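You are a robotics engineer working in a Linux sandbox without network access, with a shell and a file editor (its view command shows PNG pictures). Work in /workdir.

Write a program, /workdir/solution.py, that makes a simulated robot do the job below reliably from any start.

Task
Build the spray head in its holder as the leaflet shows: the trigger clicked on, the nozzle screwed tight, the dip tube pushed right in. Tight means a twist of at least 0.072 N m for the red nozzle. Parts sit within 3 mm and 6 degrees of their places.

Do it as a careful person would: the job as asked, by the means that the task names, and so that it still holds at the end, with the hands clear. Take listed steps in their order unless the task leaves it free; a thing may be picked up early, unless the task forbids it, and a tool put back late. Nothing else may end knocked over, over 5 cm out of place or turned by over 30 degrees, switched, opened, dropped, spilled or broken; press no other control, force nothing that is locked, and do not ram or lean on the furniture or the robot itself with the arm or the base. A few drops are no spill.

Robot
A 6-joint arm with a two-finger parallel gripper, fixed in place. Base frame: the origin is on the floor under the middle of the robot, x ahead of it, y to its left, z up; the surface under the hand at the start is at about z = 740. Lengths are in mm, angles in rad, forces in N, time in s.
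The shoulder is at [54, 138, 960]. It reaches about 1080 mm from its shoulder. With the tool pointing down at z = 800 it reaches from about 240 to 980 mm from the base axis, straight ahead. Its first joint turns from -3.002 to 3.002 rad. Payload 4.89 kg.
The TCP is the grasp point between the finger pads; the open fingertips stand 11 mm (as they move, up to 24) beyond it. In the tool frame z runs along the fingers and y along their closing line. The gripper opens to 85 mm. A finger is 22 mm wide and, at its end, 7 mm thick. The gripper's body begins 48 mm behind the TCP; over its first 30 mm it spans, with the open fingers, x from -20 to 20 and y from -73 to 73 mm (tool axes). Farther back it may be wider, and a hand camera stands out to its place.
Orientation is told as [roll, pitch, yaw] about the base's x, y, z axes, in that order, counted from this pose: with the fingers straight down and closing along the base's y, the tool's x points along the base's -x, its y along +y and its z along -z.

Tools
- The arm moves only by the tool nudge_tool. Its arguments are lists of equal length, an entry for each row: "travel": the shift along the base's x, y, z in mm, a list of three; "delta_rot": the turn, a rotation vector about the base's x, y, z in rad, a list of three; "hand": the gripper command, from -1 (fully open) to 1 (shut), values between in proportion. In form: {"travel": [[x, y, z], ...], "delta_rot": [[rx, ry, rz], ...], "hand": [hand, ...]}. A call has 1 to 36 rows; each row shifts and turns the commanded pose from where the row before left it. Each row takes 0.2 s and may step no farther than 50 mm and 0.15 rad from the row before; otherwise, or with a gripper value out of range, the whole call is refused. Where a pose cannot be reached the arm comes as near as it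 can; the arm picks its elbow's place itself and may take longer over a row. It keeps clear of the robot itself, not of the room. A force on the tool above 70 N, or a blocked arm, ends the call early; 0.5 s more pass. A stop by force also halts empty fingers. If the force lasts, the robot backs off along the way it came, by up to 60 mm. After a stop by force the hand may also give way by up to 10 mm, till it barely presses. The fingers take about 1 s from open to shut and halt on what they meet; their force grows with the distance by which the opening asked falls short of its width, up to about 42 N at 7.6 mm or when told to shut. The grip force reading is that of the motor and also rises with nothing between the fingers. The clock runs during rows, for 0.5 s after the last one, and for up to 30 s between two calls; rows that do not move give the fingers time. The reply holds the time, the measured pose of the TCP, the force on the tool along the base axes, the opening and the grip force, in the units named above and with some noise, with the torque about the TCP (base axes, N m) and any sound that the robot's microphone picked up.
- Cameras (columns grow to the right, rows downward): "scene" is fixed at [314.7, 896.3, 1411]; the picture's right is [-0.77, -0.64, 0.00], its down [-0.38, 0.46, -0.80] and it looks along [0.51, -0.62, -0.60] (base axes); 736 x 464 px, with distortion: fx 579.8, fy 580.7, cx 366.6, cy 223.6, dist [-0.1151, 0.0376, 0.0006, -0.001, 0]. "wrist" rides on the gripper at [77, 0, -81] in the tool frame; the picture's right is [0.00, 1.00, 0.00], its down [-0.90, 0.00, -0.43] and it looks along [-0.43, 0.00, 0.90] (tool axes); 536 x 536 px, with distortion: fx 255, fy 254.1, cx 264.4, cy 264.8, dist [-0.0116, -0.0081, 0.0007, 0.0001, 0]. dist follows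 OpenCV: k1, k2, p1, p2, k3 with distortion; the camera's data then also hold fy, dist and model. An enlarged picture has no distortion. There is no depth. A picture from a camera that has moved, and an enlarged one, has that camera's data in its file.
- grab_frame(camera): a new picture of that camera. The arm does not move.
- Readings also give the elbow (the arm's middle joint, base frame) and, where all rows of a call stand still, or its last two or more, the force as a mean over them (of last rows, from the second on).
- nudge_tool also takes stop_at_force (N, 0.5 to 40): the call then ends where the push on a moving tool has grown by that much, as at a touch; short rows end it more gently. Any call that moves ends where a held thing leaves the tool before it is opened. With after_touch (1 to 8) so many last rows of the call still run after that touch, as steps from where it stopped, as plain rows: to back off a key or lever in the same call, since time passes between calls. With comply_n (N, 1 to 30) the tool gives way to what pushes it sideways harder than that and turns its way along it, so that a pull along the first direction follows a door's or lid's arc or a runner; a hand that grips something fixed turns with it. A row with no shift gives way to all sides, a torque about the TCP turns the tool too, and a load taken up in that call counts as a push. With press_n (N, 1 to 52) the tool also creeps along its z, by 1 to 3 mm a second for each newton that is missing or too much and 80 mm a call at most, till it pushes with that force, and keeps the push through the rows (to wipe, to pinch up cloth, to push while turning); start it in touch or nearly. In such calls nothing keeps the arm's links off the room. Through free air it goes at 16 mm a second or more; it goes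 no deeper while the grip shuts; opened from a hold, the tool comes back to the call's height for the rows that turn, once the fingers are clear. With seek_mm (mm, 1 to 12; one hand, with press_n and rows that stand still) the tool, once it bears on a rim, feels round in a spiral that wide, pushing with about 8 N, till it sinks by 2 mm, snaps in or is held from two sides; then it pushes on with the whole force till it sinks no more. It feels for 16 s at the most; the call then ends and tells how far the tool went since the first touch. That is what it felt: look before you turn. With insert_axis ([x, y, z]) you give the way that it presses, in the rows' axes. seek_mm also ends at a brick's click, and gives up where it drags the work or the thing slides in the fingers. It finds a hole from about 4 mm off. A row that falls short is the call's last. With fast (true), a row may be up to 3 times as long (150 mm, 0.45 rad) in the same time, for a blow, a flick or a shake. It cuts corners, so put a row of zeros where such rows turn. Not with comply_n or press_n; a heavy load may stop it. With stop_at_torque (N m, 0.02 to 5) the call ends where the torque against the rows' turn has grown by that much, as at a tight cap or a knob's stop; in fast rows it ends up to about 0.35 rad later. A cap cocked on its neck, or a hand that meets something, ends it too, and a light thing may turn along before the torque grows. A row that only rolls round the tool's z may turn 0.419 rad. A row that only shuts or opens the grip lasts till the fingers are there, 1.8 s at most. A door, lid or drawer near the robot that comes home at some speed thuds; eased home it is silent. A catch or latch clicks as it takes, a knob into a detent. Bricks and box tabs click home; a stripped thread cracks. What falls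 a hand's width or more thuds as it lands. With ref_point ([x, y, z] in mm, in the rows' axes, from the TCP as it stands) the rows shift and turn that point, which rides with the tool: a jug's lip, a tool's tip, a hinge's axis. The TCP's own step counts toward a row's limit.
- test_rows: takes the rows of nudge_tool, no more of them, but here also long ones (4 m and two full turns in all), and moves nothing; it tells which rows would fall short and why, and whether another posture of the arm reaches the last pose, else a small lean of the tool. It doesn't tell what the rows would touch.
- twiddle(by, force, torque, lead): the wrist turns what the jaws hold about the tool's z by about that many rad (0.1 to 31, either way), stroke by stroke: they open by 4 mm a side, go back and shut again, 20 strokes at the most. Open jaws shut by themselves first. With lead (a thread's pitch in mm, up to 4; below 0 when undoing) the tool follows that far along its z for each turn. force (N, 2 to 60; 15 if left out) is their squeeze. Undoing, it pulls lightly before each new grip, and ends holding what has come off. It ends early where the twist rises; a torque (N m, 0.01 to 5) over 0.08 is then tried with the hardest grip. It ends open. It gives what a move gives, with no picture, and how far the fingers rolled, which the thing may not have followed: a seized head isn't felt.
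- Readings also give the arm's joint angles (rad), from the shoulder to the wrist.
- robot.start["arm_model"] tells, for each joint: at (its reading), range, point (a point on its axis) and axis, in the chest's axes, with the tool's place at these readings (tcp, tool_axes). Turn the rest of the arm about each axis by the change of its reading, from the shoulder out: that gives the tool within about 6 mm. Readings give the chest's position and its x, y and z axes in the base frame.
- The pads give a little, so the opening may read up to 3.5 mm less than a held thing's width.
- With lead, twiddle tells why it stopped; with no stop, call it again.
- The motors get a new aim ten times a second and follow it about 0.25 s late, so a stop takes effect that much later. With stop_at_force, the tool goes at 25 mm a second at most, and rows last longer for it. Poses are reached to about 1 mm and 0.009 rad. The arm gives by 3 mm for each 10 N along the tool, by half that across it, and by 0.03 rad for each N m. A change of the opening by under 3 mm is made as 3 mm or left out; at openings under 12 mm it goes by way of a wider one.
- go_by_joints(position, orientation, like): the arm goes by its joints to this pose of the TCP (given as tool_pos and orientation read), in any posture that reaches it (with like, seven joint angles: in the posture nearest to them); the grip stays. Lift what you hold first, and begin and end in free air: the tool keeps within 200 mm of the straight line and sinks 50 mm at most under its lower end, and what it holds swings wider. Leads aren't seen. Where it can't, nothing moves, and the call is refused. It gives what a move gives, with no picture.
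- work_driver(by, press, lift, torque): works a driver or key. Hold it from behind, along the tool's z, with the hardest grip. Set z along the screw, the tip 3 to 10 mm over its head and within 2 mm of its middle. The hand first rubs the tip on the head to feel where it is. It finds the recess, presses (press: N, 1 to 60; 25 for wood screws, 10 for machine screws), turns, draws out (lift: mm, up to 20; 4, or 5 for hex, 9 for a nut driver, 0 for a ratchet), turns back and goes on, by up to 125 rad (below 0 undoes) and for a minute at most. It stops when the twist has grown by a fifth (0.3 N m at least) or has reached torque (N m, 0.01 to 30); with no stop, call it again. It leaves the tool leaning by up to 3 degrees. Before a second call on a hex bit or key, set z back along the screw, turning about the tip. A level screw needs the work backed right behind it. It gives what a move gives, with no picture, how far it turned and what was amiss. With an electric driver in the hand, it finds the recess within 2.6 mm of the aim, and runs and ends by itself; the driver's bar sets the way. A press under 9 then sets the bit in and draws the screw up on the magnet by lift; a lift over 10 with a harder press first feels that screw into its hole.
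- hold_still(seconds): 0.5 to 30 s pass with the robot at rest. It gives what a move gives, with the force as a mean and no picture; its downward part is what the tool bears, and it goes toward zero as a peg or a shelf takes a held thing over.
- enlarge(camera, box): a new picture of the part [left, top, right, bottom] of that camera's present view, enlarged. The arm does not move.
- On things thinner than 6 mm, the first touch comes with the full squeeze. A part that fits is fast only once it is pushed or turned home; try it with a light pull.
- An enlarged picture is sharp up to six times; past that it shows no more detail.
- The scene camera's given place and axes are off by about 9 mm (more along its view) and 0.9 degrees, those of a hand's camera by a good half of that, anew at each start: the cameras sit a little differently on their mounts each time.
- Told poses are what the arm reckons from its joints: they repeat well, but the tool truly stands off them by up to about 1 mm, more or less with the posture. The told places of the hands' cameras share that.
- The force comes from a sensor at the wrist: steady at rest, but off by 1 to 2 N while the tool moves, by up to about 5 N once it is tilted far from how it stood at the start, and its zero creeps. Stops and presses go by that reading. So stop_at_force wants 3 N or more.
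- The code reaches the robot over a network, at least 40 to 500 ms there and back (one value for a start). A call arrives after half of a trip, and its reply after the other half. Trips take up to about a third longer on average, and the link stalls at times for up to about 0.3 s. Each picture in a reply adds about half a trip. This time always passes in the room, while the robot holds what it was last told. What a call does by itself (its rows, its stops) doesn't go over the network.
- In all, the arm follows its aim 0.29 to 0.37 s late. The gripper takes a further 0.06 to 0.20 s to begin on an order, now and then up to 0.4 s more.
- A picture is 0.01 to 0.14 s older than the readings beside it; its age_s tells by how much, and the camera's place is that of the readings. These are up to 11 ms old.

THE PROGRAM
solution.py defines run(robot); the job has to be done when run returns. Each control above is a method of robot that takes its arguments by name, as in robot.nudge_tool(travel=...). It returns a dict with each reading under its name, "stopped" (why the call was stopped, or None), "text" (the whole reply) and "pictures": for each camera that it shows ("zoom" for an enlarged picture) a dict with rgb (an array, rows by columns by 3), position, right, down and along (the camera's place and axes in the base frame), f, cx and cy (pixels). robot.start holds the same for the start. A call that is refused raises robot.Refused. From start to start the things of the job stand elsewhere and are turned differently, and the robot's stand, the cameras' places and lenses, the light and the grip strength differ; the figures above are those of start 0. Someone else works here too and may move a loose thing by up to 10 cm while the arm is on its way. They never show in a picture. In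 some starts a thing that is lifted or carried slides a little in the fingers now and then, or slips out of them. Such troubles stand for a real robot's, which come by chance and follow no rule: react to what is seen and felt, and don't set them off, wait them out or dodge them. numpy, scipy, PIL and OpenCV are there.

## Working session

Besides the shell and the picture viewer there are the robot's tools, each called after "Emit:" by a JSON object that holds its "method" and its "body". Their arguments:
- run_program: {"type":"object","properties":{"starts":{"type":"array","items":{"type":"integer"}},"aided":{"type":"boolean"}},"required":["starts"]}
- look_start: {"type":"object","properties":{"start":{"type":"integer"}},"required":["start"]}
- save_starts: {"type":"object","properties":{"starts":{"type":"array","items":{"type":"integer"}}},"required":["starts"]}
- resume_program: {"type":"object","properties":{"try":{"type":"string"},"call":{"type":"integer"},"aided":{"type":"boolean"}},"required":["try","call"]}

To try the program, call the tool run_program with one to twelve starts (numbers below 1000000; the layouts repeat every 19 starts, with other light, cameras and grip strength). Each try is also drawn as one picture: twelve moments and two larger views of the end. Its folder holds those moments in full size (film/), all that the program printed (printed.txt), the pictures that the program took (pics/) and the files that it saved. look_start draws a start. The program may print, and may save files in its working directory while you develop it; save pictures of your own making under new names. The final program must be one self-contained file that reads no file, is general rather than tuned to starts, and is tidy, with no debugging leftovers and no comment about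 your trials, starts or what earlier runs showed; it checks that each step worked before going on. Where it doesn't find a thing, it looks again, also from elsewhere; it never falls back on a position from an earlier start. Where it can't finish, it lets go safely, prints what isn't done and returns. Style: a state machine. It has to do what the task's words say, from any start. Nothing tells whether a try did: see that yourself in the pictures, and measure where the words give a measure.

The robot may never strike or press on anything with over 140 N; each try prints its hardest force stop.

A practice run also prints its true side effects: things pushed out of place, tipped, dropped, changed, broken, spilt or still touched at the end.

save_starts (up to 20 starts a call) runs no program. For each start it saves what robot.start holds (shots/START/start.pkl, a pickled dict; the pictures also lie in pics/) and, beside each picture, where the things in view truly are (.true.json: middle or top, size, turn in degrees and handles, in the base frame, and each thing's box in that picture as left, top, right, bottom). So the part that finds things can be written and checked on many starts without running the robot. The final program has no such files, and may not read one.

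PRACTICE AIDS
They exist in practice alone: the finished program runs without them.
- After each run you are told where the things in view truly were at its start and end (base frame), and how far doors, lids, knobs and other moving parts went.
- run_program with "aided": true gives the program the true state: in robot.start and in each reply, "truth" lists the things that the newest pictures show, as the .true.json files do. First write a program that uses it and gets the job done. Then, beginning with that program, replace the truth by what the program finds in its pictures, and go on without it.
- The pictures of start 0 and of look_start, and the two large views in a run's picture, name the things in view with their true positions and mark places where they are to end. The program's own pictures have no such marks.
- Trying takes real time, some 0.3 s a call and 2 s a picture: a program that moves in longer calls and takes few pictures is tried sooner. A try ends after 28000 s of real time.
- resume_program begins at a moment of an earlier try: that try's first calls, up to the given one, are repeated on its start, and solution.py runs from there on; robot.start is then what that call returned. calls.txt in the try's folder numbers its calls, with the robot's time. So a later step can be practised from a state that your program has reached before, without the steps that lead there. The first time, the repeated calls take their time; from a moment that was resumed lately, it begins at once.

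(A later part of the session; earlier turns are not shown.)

```bash
cd /workdir; cat src/b_fit.py src/c_world.py
```

```text
# ---------------------------------------------------------------- pictures and outline fitting

CAMERA_ON_HAND = shift(77, 0, -80.6) @ turn(0, -np.arcsin(0.4302), 0) @ turn(0, 0, np.pi / 2)
Fit = namedtuple("Fit", "pose support")


def camera_pose(picture):
    u, _, vt = np.linalg.svd(np.array([picture["right"], picture["down"], picture["along"]]).T)
    T = shift(*picture["position"])
    T[:3, :3] = u @ vt
    return T


class View:
    """An enlarged picture of the wrist camera, which sits at mount in the hand's frame."""

    def __init__(self, picture, mount, width):
        self.hand = camera_pose(picture) @ inv(CAMERA_ON_HAND)
        self.camera = self.hand @ mount
        self.eye = self.camera[:3, 3]
        self.rgb = np.asarray(picture["rgb"])
        self.f, self.centre = picture["f"], np.array([picture["cx"], picture["cy"]])
        self.size = np.array(self.rgb.shape[1::-1])
        self.tones = cv2.GaussianBlur(np.sqrt(self.rgb.astype(np.float32) + 4), (0, 0), 0.9)
        self.blockers = [(fingers(width), self.hand)]
        self.focus = None
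        self.strengths = {}

    def in_frame(self, frame):
        """The same picture, with this frame in place of the base frame."""
        view, back = copy(self), inv(frame)
        view.hand, view.camera, view.eye = back @ self.hand, back @ self.camera, apply(back, self.eye)
        view.blockers = [(shape, back @ pose) for shape, pose in self.blockers]
        return view

    def project(self, points):
        q = (np.asarray(points) - self.eye) @ self.camera[:3, :3]
        return self.centre + self.f * q[..., :2] / np.maximum(q[..., 2:], 1)

    def shows(self, pixels, border=3):
        return ((pixels > border) & (pixels < self.size - 1 - border)).all(-1)

    def on_level(self, pixels, z):
        """The points at height z that these pixels show."""
        flat = (np.asarray(pixels, float) - self.centre) / self.f
        rays = flat @ self.camera[:3, :2].T + self.camera[:3, 2]
        return self.eye + rays * (z - self.eye[2]) / rays[..., 2:]

    def scale(self, point):
        """Pixels per mm at a point."""
        return self.f / ((point - self.eye) @ self.camera[:3, 2])

    def outlines(self, shape, pose):
        """The solids of a shape as polygons in the picture."""
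        return [cv2.convexHull(self.project(apply(pose, solid)).clip(-2e4, 2e4).astype(np.float32))[:, 0]
                for solid in shape.solids]

    def edges(self, shape, pose, count):
        """About count visible edge points of a shape (within the focus): places, pixels and normals in the picture."""
        middle, radius = self.focus or (shape.middle, shape.radius)
        step = max(14 * radius / count, 3 / self.scale(apply(pose, middle)))
        points, along = shape.edges(apply(inv(pose), self.eye), step)
        keep = norm(points - middle, axis=1) <= radius
        points, along = apply(pose, points), along @ pose[:3, :3].T
        pixels = self.project(points)
        keep &= self.shows(pixels)
        for other, where in self.blockers:
            keep[keep] = ~other.hides(apply(inv(where), points[keep]), apply(inv(where), self.eye), 0.15)
        normals = unit(self.project(points + 0.01 * along) - pixels + 1e-9)[:, ::-1] * (1, -1)
        return points[keep], pixels[keep], normals[keep]

    def edge_strength(self, blur):
        """Saturated edge strength for each of eight directions, spread over blur pixels."""
        if blur in self.strengths:
            return self.strengths[blur]
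        smooth = cv2.GaussianBlur(self.tones, (0, 0), max(0.5, blur / 2))
        gx, gy = (cv2.Sobel(smooth, -1, *order, scale=max(1, blur / 2) / 4) for order in ((1, 0), (0, 1)))
        xx, xy, yy = (gx * gx).sum(2), (gx * gy).sum(2), (gy * gy).sum(2)
        maps = []
        for a in np.arange(8) * np.pi / 8:
            c, s = np.float32([np.cos(a), np.sin(a)])
            across, lengthwise = c * c * xx + 2 * c * s * xy + s * s * yy, s * s * xx - 2 * c * s * xy + c * c * yy
            g = np.sqrt(np.maximum(across - 2 * lengthwise, 0))
            maps.append(cv2.GaussianBlur(g / (g + 0.35), (0, 0), max(0.5, blur / 3)))
        self.strengths[blur] = np.array(maps)
        return self.strengths[blur]

    def nearest_edges(self, pixels, normals, reach):
        """For each pixel: the offset along its normal to the likeliest edge, and that edge's weight."""
        steps = np.arange(-reach - 1.5, reach + 1.6, 0.5)
        profile = 0
        for side in (-1.5, 0, 1.5):
            line = (pixels + side * normals[:, ::-1] * (1, -1))[:, None] + steps[:, None] * normals[:, None]
            profile = profile + cv2.remap(self.tones, line.astype(np.float32), None, cv2.INTER_CUBIC,
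                                          borderMode=cv2.BORDER_REPLICATE) / 3
        slope = norm(profile[:, 2:] - profile[:, :-2], axis=2)
        before, here, after, steps = slope[:, :-2], slope[:, 1:-1], slope[:, 2:], steps[2:-2]
        peak = (here >= before) & (here > after)
        best = np.where(peak, np.minimum(here, 0.8) * np.exp(-0.5 * (steps / (0.6 * reach)) ** 2), 0).argmax(1)
        before, here, after, peak = (m[np.arange(len(best)), best] for m in (before, here, after, peak))
        offset = steps[best] + peak * 0.25 * (before - after) / np.minimum(before - 2 * here + after, -1e-6)
        return offset, peak * np.clip((here - 0.07) / 0.25, 0, 1)


def nudged(pose, pivot, change):
    return shift(*(pivot + change[:3])) @ turn(*change[3:]) @ shift(*-pivot) @ pose


def pixel_motion(view, points, pivot):
    """How the pixels of points move with each of the six pose changes: (n, 2, 6)."""
    moves = [np.broadcast_to(axis, points.shape) for axis in np.eye(3)]
    moves += [np.cross(axis, points - pivot) for axis in np.eye(3)]
    return np.stack([view.project(points + 1e-3 * m) - view.project(points) for m in moves], -1) * 1e3


def search(shots, pose, spread, rounds=3):
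    """The pose, within about spread (three shifts, three turns), whose edges match the pictures best."""
    spread, random = np.array(spread, float), np.random.default_rng(0)
    for _ in range(rounds):
        pivot = apply(pose, shots[0][1].middle)
        changes = np.r_[np.zeros((1, 6)), random.uniform(-1, 1, (3000, 6)) * spread]
        scores = np.zeros(len(changes))
        for view, shape in shots:
            points, pixels, normals = view.edges(shape, pose, 160)
            if len(points) == 0:
                continue
            maps = view.edge_strength(int(np.clip(spread[:3].max() * view.scale(pivot) / 6 + 0.5, 1, 10)))
            bins = np.round(np.arctan2(normals[:, 1], normals[:, 0]) * 8 / np.pi).astype(int) % 8
            moved = np.round(pixels[..., None] + pixel_motion(view, points, pivot) @ changes.T).astype(int)
            u, v = moved[:, 0].clip(0, view.size[0] - 1), moved[:, 1].clip(0, view.size[1] - 1)
            scores += maps[bins[:, None], v, u].sum(0)
        pose = nudged(pose, pivot, changes[scores.argmax()])
        spread = spread * 0.4
    return pose


def refine(shots, pose, spread, reaches=(7, 5, 3, 2.5), count=450):
    """Least-squares fit of the edges, held to the first pose by spread; support is the share that match."""
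    stiffness = np.diag(1 / np.maximum(spread, 1e-5) ** 2) * 30
    total, support = np.zeros(6), 0.0
    for reach in reaches:
        pivot, rows = apply(pose, shots[0][1].middle), []
        for view, shape in shots:
            points, pixels, normals = view.edges(shape, pose, count)
            if len(points):
                slopes = (pixel_motion(view, points, pivot) * normals[..., None]).sum(1)
                rows.append(np.c_[(slopes, *view.nearest_edges(pixels, normals, reach))])
        if not rows:
            return Fit(pose, 0.0)
        rows = np.concatenate(rows)
        slopes, offsets, weights, change = rows[:, :6], rows[:, 6], rows[:, 7], np.zeros(6)
        for width in np.array([0.8, 0.5, 0.4, 0.3, 0.3, 0.3]) * reach:
            robust = weights / (1 + ((offsets - slopes @ change) / width) ** 2)
            change = np.linalg.solve(slopes.T * robust @ slopes + stiffness,
                                     slopes.T * robust @ offsets - stiffness @ total)
        pose, total = nudged(pose, pivot, change), total + change
        support = np.mean(np.minimum(2 * weights, 1) * (abs(offsets - slopes @ change) < 1.5))
    return Fit(pose, support)


def locate(shots, pose, spread):
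    """Search, then refine. shots are (view, shape) pairs that share the pose."""
    return refine(shots, search(shots, pose, spread), np.array(spread, float))


# ---------------------------------------------------------------- finding things by colour

# Redness and greenness (logarithmic), counted from the board's blue.
HUES = [("blue", -0.7, 0), ("board", 0, 0), ("grey", 0.29, 0), ("table", 0.58, 0.04), ("wood", 0.95, 0.08),
        ("orange", 1.5, 0.18), ("red", 1.45, -0.48), ("green", -0.5, 0.55), ("green", 0.05, 0.24)]

UPRIGHT, LYING, UPSIDE_DOWN = (turn(0, pitch, 0) for pitch in (0, np.pi / 2, np.pi))
ON_SIDE = [turn(np.pi / 2, 0, 0), turn(-np.pi / 2, 0, 0)]

# hues: its colour, and that of its last solid; stances: how a thing can rest; turns: headings tried; score: least colour match; tilt: how far off a stance it may be.
Kind = namedtuple("Kind", "hues stances turns is_round score tilt")
KINDS = {
    "holder": Kind(["grey"], [UPRIGHT], 48, False, 0.4, 0),
    "body": Kind(["grey", "green"], [UPRIGHT] + ON_SIDE, 36, False, 0.3, 0.15),
    "trigger": Kind(["green"], [turn(0, 0.367, 0), UPRIGHT, turn(0, np.pi + 0.2, 0)] + ON_SIDE, 36, False, 0.35, 0.2),
    "tube": Kind(["grey"], [turn(0, np.pi / 2 - 0.026, 0)], 120, True, 0.3, 0.17),
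    "nozzle": Kind(["red"], [UPRIGHT, LYING, UPSIDE_DOWN], 16, True, 0.5, 0.15),
    "piston": Kind(["blue"], [UPRIGHT, LYING, UPSIDE_DOWN], 16, True, 0.45, 0.15),
    "pin": Kind(["orange"], [UPRIGHT, LYING], 16, True, 0.35, 0.15),
    "spring": Kind(["grey"], [UPRIGHT, LYING], 16, True, 0.25, 0.15),
}
PLAN = np.stack(np.mgrid[150:1300:4, -500:1100:4], -1).astype(float)


def log_colours(rgb):
    return np.log(cv2.GaussianBlur(rgb.astype(np.float32), (0, 0), 0.8) + 4)


def hue_masks(rgb, balance, hues):
    r, g, b = (log_colours(rgb) - balance).transpose(2, 0, 1)
    nearest = np.argmin([(r - b - red) ** 2 + (g - (r + b) / 2 - green) ** 2 for _, red, green in HUES], 0)
    return [np.float32([name == hue for name, _, _ in HUES])[nearest] for hue in hues]


def plan_points(z):
    return np.dstack([PLAN, np.full(PLAN.shape[:2], z)])


def match_plan(plan, patches, z):
    """Where on the plan a pattern of weighted rectangles fits best: pose and score."""
    best = Fit(None, -np.inf)
    for yaw in np.radians(np.arange(-30, 31, 2)):
        local = apply(turn(0, 0, -yaw), np.dstack([*np.mgrid[-360:361:4, -360:361:4], np.zeros((181, 181))]))
        kernel = sum(weight * (abs(local[..., 0] - np.mean(x)) < np.ptp(x) / 2) * (abs(local[..., 1]) < half)
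                     for x, half, weight in patches)
        scores = cv2.filter2D(plan, -1, kernel / kernel.clip(0).sum(), borderType=cv2.BORDER_CONSTANT)
        if scores.max() > best.support:
            best = Fit(placed((*PLAN.reshape(-1, 2)[scores.argmax()], z), yaw), scores.max())
    return best


def board_in_scene(picture):
    """The board's rough pose: the bluest rectangle of its size in the scene camera's picture."""
    points = apply(inv(camera_pose(picture)), plan_points(BOARD_Z).reshape(-1, 3))
    lens = np.array([[picture["f"], 0, picture["cx"]], [0, picture["fy"], picture["cy"]], [0, 0, 1]])
    pixels = cv2.projectPoints(points, np.zeros(3), np.zeros(3), lens, np.array(picture["dist"]))[0]
    logs = cv2.remap(log_colours(picture["rgb"]), pixels.reshape(PLAN.shape).astype(np.float32), None, cv2.INTER_LINEAR)
    seen, blueness = logs.all(2), logs[..., 2] - logs[..., 0]
    plan = seen * np.clip((blueness - np.median(blueness[seen]) - 0.25) * 10, -1, 1)
    return match_plan(plan, [((-134, 134), 309, 1)], BOARD_Z)


def paint(canvas, polygons):
    for polygon in polygons:
        cv2.fillConvexPoly(canvas, np.round(polygon * 16).astype(np.int32), 1, shift=4)
    return canvas


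def grown(mask, pixels):
    size = 2 * round(pixels) + 1
    return cv2.dilate(mask, cv2.getStructuringElement(cv2.MORPH_ELLIPSE, (size, size)))


def match_silhouette(view, masks, shape, pose, zoom):
    """Slides a silhouette over the masks (given at this zoom) to where it fits best nearby."""
    middle = apply(pose, shape.middle)
    scale = view.scale(middle) * zoom
    polygons, play = [p * zoom for p in view.outlines(shape, pose)], round(shape.radius * scale)
    gap, rim = play / 20, play / 20 + 3 * scale
    corner = np.floor(np.concatenate(polygons).min(0) - rim - 2)
    size = (np.concatenate(polygons).max(0) + rim + 3 - corner).astype(int)
    inside = paint(np.zeros(size[::-1], np.float32), [p - corner for p in polygons])
    depths = [norm(apply(pose, solid.mean(0)) - view.eye) for solid in shape.solids]
    before = paint(np.zeros_like(inside), [p - corner for p, depth in zip(polygons, depths) if depth < depths[-1]])
    last = paint(np.zeros_like(inside), [polygons[-1] - corner]) * (1 - before)
    ring, scores = grown(inside, rim) - grown(inside, gap), 0
    for mask, area in zip(masks, [inside - last, last] if len(masks) > 1 else [inside]):
        window = cv2.warpAffine(mask, np.c_[np.eye(2), play - corner], (size + 2 * play).tolist())
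        scores += cv2.matchTemplate(window, area / inside.sum() - 1.5 * ring / ring.sum(), cv2.TM_CCORR)
    _, score, _, at = cv2.minMaxLoc(scores)
    found = view.on_level(view.project(middle) + (np.array(at) - play) / zoom, middle[2])
    return Fit(shift(*(found - middle)) @ pose, score)


# ---------------------------------------------------------------- what stands where

class World:
    """The poses of the things, as last seen."""

    def __init__(self, board):
        self.poses = {"board": board}
        self.balance = np.zeros(3)
        self.mirages = []
        self.riders = {}

    def put(self, name, pose):
        """Sets a thing's pose, and with it the poses of the parts built on it."""
        self.poses[name] = pose
        for rider, (base, relative) in self.riders.items():
            if base == name:
                self.put(rider, pose @ relative)

    def mount(self, name, base, pose):
        self.riders[name] = base, inv(self.poses[base]) @ pose
        self.put(name, pose)

    def forget(self, name):
        for lost in [name] + (list(self.riders) if name == "holder" else []):
            self.poses.pop(lost, None)

    def middle(self, name):
        return apply(self.poses[name], SHAPES[name].middle)

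    def distance(self, a, b):
        """The gap between two things, seen from above."""
        first, second = (apply(self.poses[name], SHAPES[name].skin[::3])[:, :2] for name in (a, b))
        return cKDTree(first).query(second)[0].min()

    def beyond_board(self, points):
        return (abs(apply(inv(self.poses["board"]), points)[..., :2]) - (135, 310)).max(-1)

    def ground(self, points, overhang=0.0):
        return np.where(self.beyond_board(points) < overhang, BOARD_Z, TABLE_Z)

    def standing(self, name, stance, point):
        """The pose of a thing that rests in this stance with its middle over a point."""
        shape = SHAPES[name]
        pose = shift(point[0], point[1], 0) @ stance @ shift(*-shape.middle)
        return shift(0, 0, self.ground(point, shape.radius / 4) - apply(pose, shape.corners)[:, 2].min()) @ pose

    def grounded(self, view, name, pose):
        """A pose, slid along the line of sight until the thing rests on the board or the table."""
        shape = SHAPES[name]
        middle = apply(pose, shape.middle)
        drop = apply(pose, shape.corners)[:, 2].min() - self.ground(middle, shape.radius / 4)
        return shift(*(view.on_level(view.project(middle), middle[2] - drop) - middle)) @ pose

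    def height(self, name, pose):
        """How far a thing at this pose floats above the board or the table."""
        corners = apply(pose, SHAPES[name].corners)
        return (corners[:, 2] - self.ground(corners)).min()

    def unlikeliness(self, name, pose):
        height = self.height(name, pose)
        return 0.1 * max(0, -height - 1.5) + 0.02 * np.clip(height - 2.5, 0, 5) * (name != "tube")

    def learn_fixtures(self, views):
        """Takes the colour balance, the board's pose and the leaflet's from pictures of the whole workplace."""
        points = plan_points(BOARD_Z - 4)
        pixels = [view.project(points).astype(np.float32) for view in views]
        nearest = np.argmin([abs(p - view.size / 2).max(-1) for p, view in zip(pixels, views)], 0)
        mosaic = np.choose(nearest[..., None], [cv2.remap(v.rgb, p, None, cv2.INTER_LINEAR) for p, v in zip(pixels, views)])
        seen = mosaic.any(2)
        self.balance = np.median(log_colours(mosaic)[seen & (self.beyond_board(points) < -20)], 0)
        blue, grey = hue_masks(mosaic, self.balance, ["board", "grey"])
        board = match_plan(seen * blue, [((-134, 134), 309, 1)], BOARD_Z)
        if board.support < 0.5:
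            raise Setback("the board is not in view")
        leaflet = match_plan(seen * grey, [((0, 24), 210, 1), ((-24, 0), 210, -1)], TABLE_Z)
        for name, rough in (("board", board), ("leaflet", leaflet)):
            if rough.support > 0.4:
                shots = [(view, SHAPES[name]) for view in views]
                self.poses[name] = locate(shots, rough.pose, (12, 30, 0, 0, 0, 0.06)).pose

    def masks(self, view, name):
        """The pixels of a thing's colours that no other known thing accounts for."""
        hues, scale = KINDS[name].hues, view.scale(view.on_level(view.size / 2, BOARD_Z))
        masks = hue_masks(view.rgb, self.balance, hues)
        if name == "spring":
            grey = cv2.cvtColor(view.rgb, cv2.COLOR_RGB2GRAY)
            dark = grey < 0.7 * cv2.medianBlur(grey, 2 * round(min(16 * scale, 100)) + 1)
            masks = [np.maximum(masks[0], np.float32(0.5) * dark)]
        polygons = [p for shape, pose in view.blockers for p in view.outlines(shape, pose)]
        for other, pose in self.poses.items():
            if other == "leaflet" or other != name and ("grey" in hues or other == "body" and "green" in hues):
                polygons += view.outlines(SHAPES[other], pose)[other == "board":]
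        free = 1 - grown(paint(np.zeros_like(masks[0]), polygons), 2 * scale)
        return [mask * free for mask in masks]

    def spot(self, view, name):
        """Rough poses at which the picture's colours look like this thing, the best first."""
        kind, shape = KINDS[name], SHAPES[name]
        scale = view.scale(view.on_level(view.size / 2, BOARD_Z))
        zoom = min(1, max(0.7, 25 / shape.radius) / scale)
        masks = [cv2.warpAffine(cv2.GaussianBlur(mask, (0, 0), 0.4 / zoom), np.eye(2, 3) * zoom,
                                (view.size * zoom).astype(int).tolist()) for mask in self.masks(view, name)]
        thickness = np.ptp(shape.corners, axis=0).min() * scale * zoom
        density = cv2.GaussianBlur(masks[-1], (0, 0), 0.3 * thickness)
        peaks = (density >= grown(density, thickness)) & (density > kind.score)
        found, tried = [], []
        for peak in cv2.connectedComponentsWithStats(peaks.astype(np.uint8))[3][1:] / zoom:
            point = view.on_level(peak, BOARD_Z + 8)
            if (self.beyond_board(point) > 160 or not view.shows(peak, 5 * scale)
                    or any(norm(point - other) < shape.radius / 2 for other in tried)):
                continue
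            tried.append(point)
            for stance in kind.stances:
                turns = 1 if kind.is_round and abs(stance[2, 2]) > 0.9 else kind.turns
                fits = [match_silhouette(view, masks, shape, self.standing(name, turn(0, 0, yaw) @ stance, point), zoom)
                        for yaw in np.arange(turns) * 2 * np.pi / turns]
                found += [Fit(self.grounded(view, name, fit.pose), fit.support) for k, fit in enumerate(fits)
                          if fit.support >= max(fits[k - 1].support, fits[(k + 1) % turns].support, kind.score)]
        return found

    def settle(self, name, views, rough, close=False):
        """Fits a thing's edges, from a rough pose, in those pictures that show it."""
        kind, shape = KINDS[name], SHAPES[name]
        shots = [(view, shape) for view in views if view.shows(view.project(apply(rough, shape.corners))).mean() > 0.2]
        if not shots:
            return Fit(rough, 0.0)
        stereo = max(norm(view.eye - shots[0][0].eye) for view, _ in shots) > 50
        depth = 12 if stereo and name != "holder" and (close or name in ("trigger", "tube")) else 0
        swing, tilt = 2 * np.pi / kind.turns, kind.tilt * (depth > 0)
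        reach = 3 + shape.radius / 15
        return locate(shots, rough, (reach, reach, depth, tilt, tilt, swing))

    def scan(self, views, names, tries=4):
        """Looks for these things, and forgets those that have gone from where the pictures show."""
        for name in names:
            rough = sorted((fit for view in views for fit in self.spot(view, name)
                            if not self.ruled_out(name, fit.pose)), key=lambda fit: -fit.support)[:tries]
            fits = [self.settle(name, views, fit.pose) for fit in rough]
            rated = [(fit.support + first.support, k) for k, (fit, first) in enumerate(zip(fits, rough))
                     if fit.support > 0.35]
            if rated:
                self.put(name, fits[max(rated)[1]].pose)
            elif name in self.poses and any(view.shows(view.project(apply(self.poses[name], SHAPES[name].corners))).all()
                                            for view in views):
                self.forget(name)

    def ruled_out(self, name, pose):
        return any(other == name and norm((apply(pose, SHAPES[name].middle) - point)[:2]) < 8
                   for other, point in self.mirages)

    def recheck(self, view, name):
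        """Makes sure that a thing is still in its place, or looks for it in the same picture."""
        pose, shape = self.poses[name], SHAPES[name]
        inside = paint(np.zeros(view.size[::-1], np.float32), view.outlines(shape, pose))
        if (sum(self.masks(view, name)) * inside).sum() < 0.9 * KINDS[name].score * inside.sum() \
                or self.settle(name, [view], pose).support < 0.55:
            self.scan([view], [name])

    def levelled(self, name, views, pose):
        """A pose, put exactly into the stance that it is close to."""
        for stance in KINDS[name].stances if name not in ("trigger", "tube") else []:
            if KINDS[name].is_round:
                target = unit(pose[:3, 2] * (1, 1, 0)) if stance is LYING else stance[:3, 2]
                now = pose[:3, 2]
            else:
                target, now = UP, pose[:3, :3] @ stance[2, :3]
            if angle_between(now, target) < 0.08:
                pose = nudged(pose, apply(pose, SHAPES[name].middle), np.r_[0, 0, 0, np.cross(now, target)])
                return refine([(view, SHAPES[name]) for view in views], pose, np.array((2, 2, 2, 0, 0, 0.05))).pose
        return pose
```

```bash
cd /workdir; cat src/d_arm.py src/e_plan.py; ls runs; cat dev/sh.py
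```

```text
# ---------------------------------------------------------------- the arm

SHOULDER = np.array([60.0, 0.0, 960.0])


def hand_command(width):
    return float(np.clip(1 - width / 42.6, -1, 1))


Posture = namedtuple("Posture", "base stretch roll sideways joints")


def posture(hand):
    """Base angle, shoulder-to-wrist distance, wrist roll, sideways lean and wrist joint places for a hand pose."""
    axis = hand[:3, 2]
    wrist = hand[:3, 3] - 242.2 * axis
    base = heading(wrist - SHOULDER) - np.arcsin(134 / max(norm((wrist - SHOULDER)[:2]), 135))
    side = np.array([-np.sin(base), np.cos(base), 0])
    knuckle = unit(np.cross(side, axis))
    level = np.cross(axis, knuckle)
    roll = np.arctan2(np.cross(level, hand[:3, 1]) @ axis, level @ hand[:3, 1])
    joints = wrist + np.cumsum([0 * side, 99.7 * knuckle, -67 * side, -67 * side], 0)
    return Posture(base, norm(joints[-1] - SHOULDER), roll, axis @ side, joints)


def reachable(hand):
    arm = posture(hand)
    return 300 < arm.stretch < 809 and abs(arm.roll) < 2.95 and abs(arm.sideways) < 0.8 and hand[2, 2] < -0.6


def split(hand):
    """A hand's orientation as a swing of its axis from straight down and a yaw inside the wrist's range."""
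    axis = hand[:3, 2]
    swing = np.cross(-UP, axis)
    swing *= angle_between(-UP, axis) / max(norm(swing), 1e-9)
    base, _, roll, *_ = posture(hand)
    yaw = heading(-(turn(*-swing) @ hand)[:3, 0])
    return np.r_[hand[:3, 3], swing, base - roll + wrap(yaw - base + roll)]


def between(start, goal, step, turn_step=0.13):
    """Poses from start (left out) to goal, along a straight line."""
    a, b = split(start), split(goal)
    n = int(np.ceil(max(norm(b[:3] - a[:3]) / step, (norm(b[3:6] - a[3:6]) + abs(b[6] - a[6])) / turn_step, 1)))
    return [shift(*s[:3]) @ turn(*s[3:6]) @ hand_at((0, 0, 0), s[6]) for s in np.linspace(a, b, n + 1)[1:]]


class Arm:
    """Moves in absolute poses, the grip, and the wrist camera."""

    def __init__(self, robot):
        self.robot = robot
        self.reading = robot.start
        self.aim = self.pose
        self.command = hand_command(self.width)
        self.mount = CAMERA_ON_HAND
        picture = robot.start["pictures"]["wrist"]
        self.lens = picture["f"], np.array([picture["cx"], picture["cy"]]), np.array(picture["rgb"].shape[1::-1])

    @property
    def pose(self):
        T = shift(*self.reading["tool_pos"])
        T[:3, :3] = Rotation.from_euler("xyz", self.reading["orientation"]).as_matrix()
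        return T @ hand_at((0, 0, 0))

    @property
    def width(self):
        return self.reading["width"]

    @property
    def force(self):
        return np.array(self.reading["wrist_force"])

    def follow(self, poses, **options):
        """Runs through the poses, one a row. Returns why the arm stopped early, or None."""
        poses = [shift(*(pose[:3, 3].round(1) - pose[:3, 3])) @ pose for pose in poses]  # rows count in 0.1 mm
        for first in range(0, len(poses), 36):
            part = [self.aim] + poses[first:first + 36]
            self.reading = self.robot.nudge_tool(
                travel=[(b - a)[:3, 3].tolist() for a, b in zip(part, part[1:])],
                delta_rot=[rotvec(b @ inv(a)).tolist() for a, b in zip(part, part[1:])],
                hand=[self.command] * (len(part) - 1), **options)
            if self.reading["stopped"]:
                self.aim = self.pose
                return self.reading["stopped"]
            self.aim = part[-1]
        return None

    def move(self, *goals, step=40.0):
        """Moves through free air, and makes sure that the hand got there."""
        poses = [self.aim]
        for goal in goals:
            upright = norm((goal - poses[-1])[:2, 3]) < 2
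            poses += between(poses[-1], goal, min(step, 15) if upright else step) + [goal]
        stopped = self.follow(poses[1:])
        if stopped or norm((self.pose - goals[-1])[:3, 3]) > 4:
            self.aim = self.pose
            raise Setback(f"a move fell short ({stopped})")
        self.aim = shift(*(0.25 * (self.pose - self.aim)[:3, 3]).round(1)) @ self.aim  # keeps track of any drift

    def give_way(self, way):
        """Takes away the push along a direction."""
        self.follow([shift(*way * ((self.pose - self.aim)[:3, 3] @ way)) @ self.aim])

    def feel(self, offset, step=1.5):
        """Shifts the hand slowly, as far as the offset or a touch. Returns whether it touched.

        The force reading is only steady at rest, so a stop counts once a small further push meets resistance.
        """
        start, goal, way, free = self.aim, shift(*offset) @ self.aim, unit(offset), self.force
        for _ in range(4):
            stopped = self.follow(between(self.aim, goal, step) + [goal], stop_at_force=6)
            if stopped:
                self.aim = shift(*(way * ((self.pose - start)[:3, 3] @ way)).round(1)) @ start
                self.follow([shift(*1.3 * way) @ self.aim])
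            if (free - self.force) @ way > 2 or norm(free - self.force) > 5:
                self.give_way(way)
                return True
            if not stopped or (goal - self.aim)[:3, 3] @ way < 0.3:
                return False
        return True

    def press(self, way, force, travel):
        """Pushes on in small steps until a click, or up to this force or travel. Returns whether it clicked."""
        start, free, clicked = self.pose, self.force, False
        while not clicked and (free - self.force) @ way < force and (self.pose - start)[:3, 3] @ way < travel:
            if self.follow([shift(*way * (0.8 - 0.8 * way[2])) @ self.aim] * 2):
                break
            clicked = any(sound in str(self.reading.get("heard")) for sound in ("snap", "click"))
            dbg('press', (self.pose - start)[:3, 3], (free - self.force) @ way, self.force, self.reading['ft_torque'], self.width)  #DBG
        self.give_way(way)
        return clicked

    def set_grip(self, width):
        self.command = hand_command(width)
        self.follow([self.aim])

    def look(self, point, radius):
        """An enlarged picture of a ball round a point."""
        q = apply(inv(self.pose @ self.mount), point)
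        f, centre, size = self.lens
        half = np.clip(f * radius * norm(q) / q[2] ** 2, size.min() / 12, size.min() / 2)
        middle = np.clip(f * q[:2] / q[2] + centre, half, size - half)
        box = [int(round(edge)) for edge in (*(middle - half), *(middle + half))]
        return View(self.robot.enlarge(camera="wrist", box=box)["pictures"]["zoom"], self.mount, self.width)


# ---------------------------------------------------------------- grasps and free room

# hand: its pose in the part's frame; fits: whether the part can be built in while held like this.
Grasp = namedtuple("Grasp", "hand width fits")
Hold = namedtuple("Hold", "merit pose grasp opening")
SPINS = np.arange(24) * np.pi / 12


def pinches(tip, width, lean=0.0, spin=0.0, fits=False):
    """The two grasps (camera on either side) whose fingertips meet round a point of the part."""
    hand = turn(0, 0, spin) @ hand_at(tip, 0, lean) @ shift(0, 0, -tip_reach(width))
    return [Grasp(hand @ turn(0, 0, side), width, fits) for side in (0, np.pi)]


def round_grasps(radius, length, depth):
    """From above, slanted (to stand it up or lay it down) and across."""
    return (pinches((0, 0, length - depth), 2 * radius, fits=True)[:1]
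            + pinches((radius - 7.2, 0, 7.5), 2 * radius, np.pi / 4)
            + pinches((radius - 7.2, 0, length - 7.5), 2 * radius, 3 * np.pi / 4)
            + pinches((min(radius - 1.5, 5), 0, length / 2), 2 * radius, np.pi / 2))


GRASPS = {
    "body": [grasp for lean in (0, 0.35, -0.35) for grasp in pinches((-3, 0, 20), 24, lean, fits=True)]
    + [grasp for lean in (0.4, 0.8) for spin in SPINS[::2] for grasp in pinches((0, 0, 52), 15, lean, spin)],
    "spring": round_grasps(5.6, 13.6, 6),
    "piston": round_grasps(7.6, 18, 4.5),
    "trigger": [grasp for lean in (0, 0.18, 0.367) for grasp in pinches((-8, 0, 4), 23.2, lean, fits=True)]
    + [grasp for x in (17, 27) for grasp in pinches((x, 0, 9), 15, 0.18)],
    "pin": round_grasps(4, 20, 4.2),
    "nozzle": round_grasps(10.5, 22, 13),
    "tube": [grasp for along in (58, 52, 65, 25, 38, 80, 95, 110)
             for grasp in pinches((3, 0, along), 6, np.pi / 2, fits=50 < along < 67)],
}


def likenesses(name, pose):
    """The poses in which a part looks the same."""
    if not KINDS[name].is_round:
        return [pose]
    axis = pose[:3, 2]
    level = placed(pose[:3, 3], heading(axis), angle_between(axis, UP))
    ends = [level]
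    if name in ("spring", "pin"):
        ends.append(level @ shift(*2 * SHAPES[name].middle) @ turn(np.pi, 0, 0))
    return [end @ turn(0, 0, spin) for end in ends for spin in (SPINS if abs(axis[2]) > 0.7 else [0])]


def raised(pose, height):
    return shift(0, 0, height) @ pose


class Space:
    """The free room between the known things, leaving out the one that is to be handled."""

    def __init__(self, world, without=None):
        self.world = world
        self.points = np.concatenate([apply(pose, SHAPES[name].skin[(name == "board") * SHAPES[name].skin[:, 2] >= 0])
                                      for name, pose in world.poses.items() if name != without])

    def over_ground(self, hand, boxes):
        corners = boxes[:, list(product((0, 1), (2, 3), (4, 5)))].reshape(-1, 3)
        corners = apply(hand, np.r_[corners, corners * (1, -1, 1)])
        return (corners[:, 2] - self.world.ground(corners, 2)).min()

    def gap(self, hand, boxes):
        """How near the hand and the wrist come to the things, up to 15 mm."""
        local = apply(inv(hand), self.points)
        local[:, 1] = abs(local[:, 1])
        low, high = boxes[:, ::2], boxes[:, 1::2]
        local = local[((local > low.min(0) - 15) & (local < high.max(0) + 15)).all(1)][:, None]
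        gap = norm(np.maximum(low - local, local - high).clip(0), axis=2).min(initial=15)
        joints = posture(hand).joints
        tall = self.points[self.points[:, 2] > joints[:, 2].min() - 80]
        return min(gap, norm(tall[:, None] - joints, axis=2).min(initial=80) - 65, joints[:, 2].min() - 65 - BOARD_Z)

    def best_hold(self, poses, grasp, least=2.0):
        """The pose at which the hand has most room for this grasp and can come straight down to it, or None."""
        best = None
        for pose in poses:
            hand = pose @ grasp.hand
            if not (reachable(hand) and reachable(raised(hand, 30))):
                continue
            arm = posture(hand)
            ease = -0.5 * abs(arm.roll) - 3 * angle_between(hand[:3, 2], -UP) - max(0, arm.stretch - 790) / 10
            for spare in (9, 5.5):
                opening = max(grasp.width + spare, 13)
                boxes, room = hand_boxes(grasp.width, opening), min(spare, 7)
                if self.over_ground(hand, boxes) < -0.7:
                    continue
                for height in (0, 6, 15, 30, 55):
                    if room >= least and (best is None or room + ease > best.merit):
                        room = min(room, self.gap(raised(hand, height), boxes))
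                if room >= least and (best is None or room + ease > best.merit):
                    best = Hold(room + ease, pose, grasp, opening)
        return best

    def route(self, start, goal, boxes):
        """Waypoints that go up, across and down, as low as is clear."""
        far = norm((goal - start)[:2, 3]) > 40
        for level in np.arange(min(start[2, 3], goal[2, 3]), 1100, 12):
            ends = [raised(pose, max(0, level - pose[2, 3])) for pose in (start, goal)]
            for middle in ([], [self.detour(*ends)]):
                way = [ends[0]] + middle + [ends[1]]
                poses = [ends[0]] + [pose for a, b in zip(way, way[1:]) for pose in between(a, b, 15)]
                if all(posture(pose).stretch < 813 and self.over_ground(pose, boxes) > (35 if far else 8)
                       for pose in poses) and all(self.gap(pose, boxes) > 9 for pose in poses):
                    return [pose for pose, before in zip(way + [goal], [start] + way) if not np.allclose(pose, before)]
        raise Setback("there is no clear way")

    @staticmethod
    def detour(start, goal):
        """A pose half way, drawn toward the robot."""
        poses = [start] + between(start, goal, 15)
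        middle = poses[len(poses) // 2]
        return shift(*unit((SHOULDER - middle[:3, 3]) * (1, 1, 0)) * 90) @ middle

    def viewpoint(self, point, height, back, left, boxes):
        """A hand pose from which the camera sees a point; it backs toward the robot as far as need be."""
        yaw = heading(point - SHOULDER) - 0.15
        for more, lean in product(range(0, 300, 15), (0, 0.15, 0.3, 0.45, 0.6)):
            hand = hand_at((0, 0, 0), yaw, lean)
            eye = apply(placed((*point[:2], BOARD_Z), yaw), (-back - more, left, height))
            hand[:3, 3] = eye - apply(hand, CAMERA_ON_HAND[:3, 3])
            across, down, along = apply(inv(hand @ CAMERA_ON_HAND), point)
            if (-0.62 < down / along < 0.05 and abs(across) < 0.55 * along and reachable(hand)
                    and self.over_ground(hand, boxes) > 40 and self.gap(hand, boxes) > 14):
                return hand
        raise Setback("there is no place to look from")

    def holds(self, poses, grasps, least=2.0):
        """The holds that these grasps allow, the best first."""
        return sorted(filter(None, (self.best_hold(poses, grasp, least) for grasp in grasps)), key=lambda hold: -hold.merit)

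    def resting_places(self, name, near, count=4):
        """Poses in which a part could be put down on the board, with room round it and within easy reach."""
        kind, shape = KINDS[name], SHAPES[name]
        things = cKDTree(self.points[self.points[:, 2] > BOARD_Z + 1, :2])
        spots = apply(self.world.poses["board"], [(x, y, 0) for x in range(-90, 91, 15) for y in range(-260, 261, 15)])
        merit = (np.minimum(things.query(spots[:, :2])[0], 85) - 0.05 * norm(spots - near, axis=1)
                 - 0.5 * (norm(spots[:, :2], axis=1) - 780).clip(0))
        chosen, poses = [], []
        for spot in spots[np.argsort(-merit)]:
            if len(chosen) < count and all(norm(spot - other) > 60 for other in chosen):
                chosen.append(spot)
        for spot, stance in product(chosen, kind.stances[:2 if kind.is_round else 1]):
            for yaw in SPINS[:1] if kind.is_round and stance is UPRIGHT else SPINS[::2]:
                pose = self.world.standing(name, turn(0, 0, yaw) @ stance, spot)
                points = apply(pose, shape.skin[::5])
                if things.query(points[:, :2])[0].min() > 12 and self.world.beyond_board(points).max() < -10:
                    poses.append(pose)
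        return poses

    def regrasp(self, name, holds, wanted):
        """One of the holds and a place to put the part down, on the way to one of the wanted grasps."""
        near = holds[0].pose[:3, 3]
        places = [likenesses(name, pose) for pose in self.resting_places(name, near)]
        for _ in range(3):
            useful = [(next_holds[0].merit, poses) for poses in places for next_holds in [self.holds(poses, wanted)] if next_holds]
            useful = sorted(useful, key=lambda entry: -entry[0])[:16]
            options = [(hold.merit + place.merit + merit, hold, place) for hold in holds[:10] for merit, poses in useful
                       for place in self.holds(poses, [hold.grasp])]
            if options:
                return max(options, key=lambda option: option[0])[1:]
            wanted = [grasp for grasp in GRASPS[name] if any(self.best_hold(poses, grasp) for _, poses in useful[:5])]
        raise Setback(f"there is no way to turn the {name} round")
002_start0
003_start0
004_start6
005_start6
006_start19
006_start20
006_start21
006_start22
006_start23
006_start24
006_start25
006_start26
006_start27
006_start28
007_start29
007_start30
007_start31
007_start32
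007_start33
007_start34
007_start35
007_start36
007_start37
008_start0
009_start6
010_start6
011_start6
012_start6
013_start6
014_start6
015_start6
016_start21
016_start23
016_start6
#!/usr/bin/env python3
"""sh.py RUN pattern... : sheet of overlays -> /tmp/a.jpg"""
import sys,glob,cv2,numpy as np,os
run=glob.glob(f'/workdir/runs/{sys.argv[1]}*')[0]
tiles=[]
for p in sys.argv[2:]:
    for f in sorted(glob.glob(f'{run}/{p}')):
        im=cv2.imread(f)
        if im.shape[0]!=536: im=cv2.resize(im,(536,536*im.shape[0]//im.shape[1])); im=np.vstack([im,np.zeros((536-im.shape[0],536,3),np.uint8)]) if im.shape[0]<536 else im[:536]
        for k in range(im.shape[1]//536):
            t=im[:,k*536:(k+1)*536].copy(); cv2.putText(t,os.path.basename(f)[:28],(4,16),0,.55,(0,255,255),1); tiles.append(t)
tiles=tiles[:12]; c=3 if len(tiles)<=9 else 4
while len(tiles)%c: tiles.append(np.zeros_like(tiles[0]))
S=np.vstack([np.hstack(tiles[i:i+c]) for i in range(0,len(tiles),c)])
if c==4: S=cv2.resize(S,None,fx=.75,fy=.75,interpolation=cv2.INTER_AREA)
cv2.imwrite('/tmp/a.jpg',S); print(len(tiles))
```

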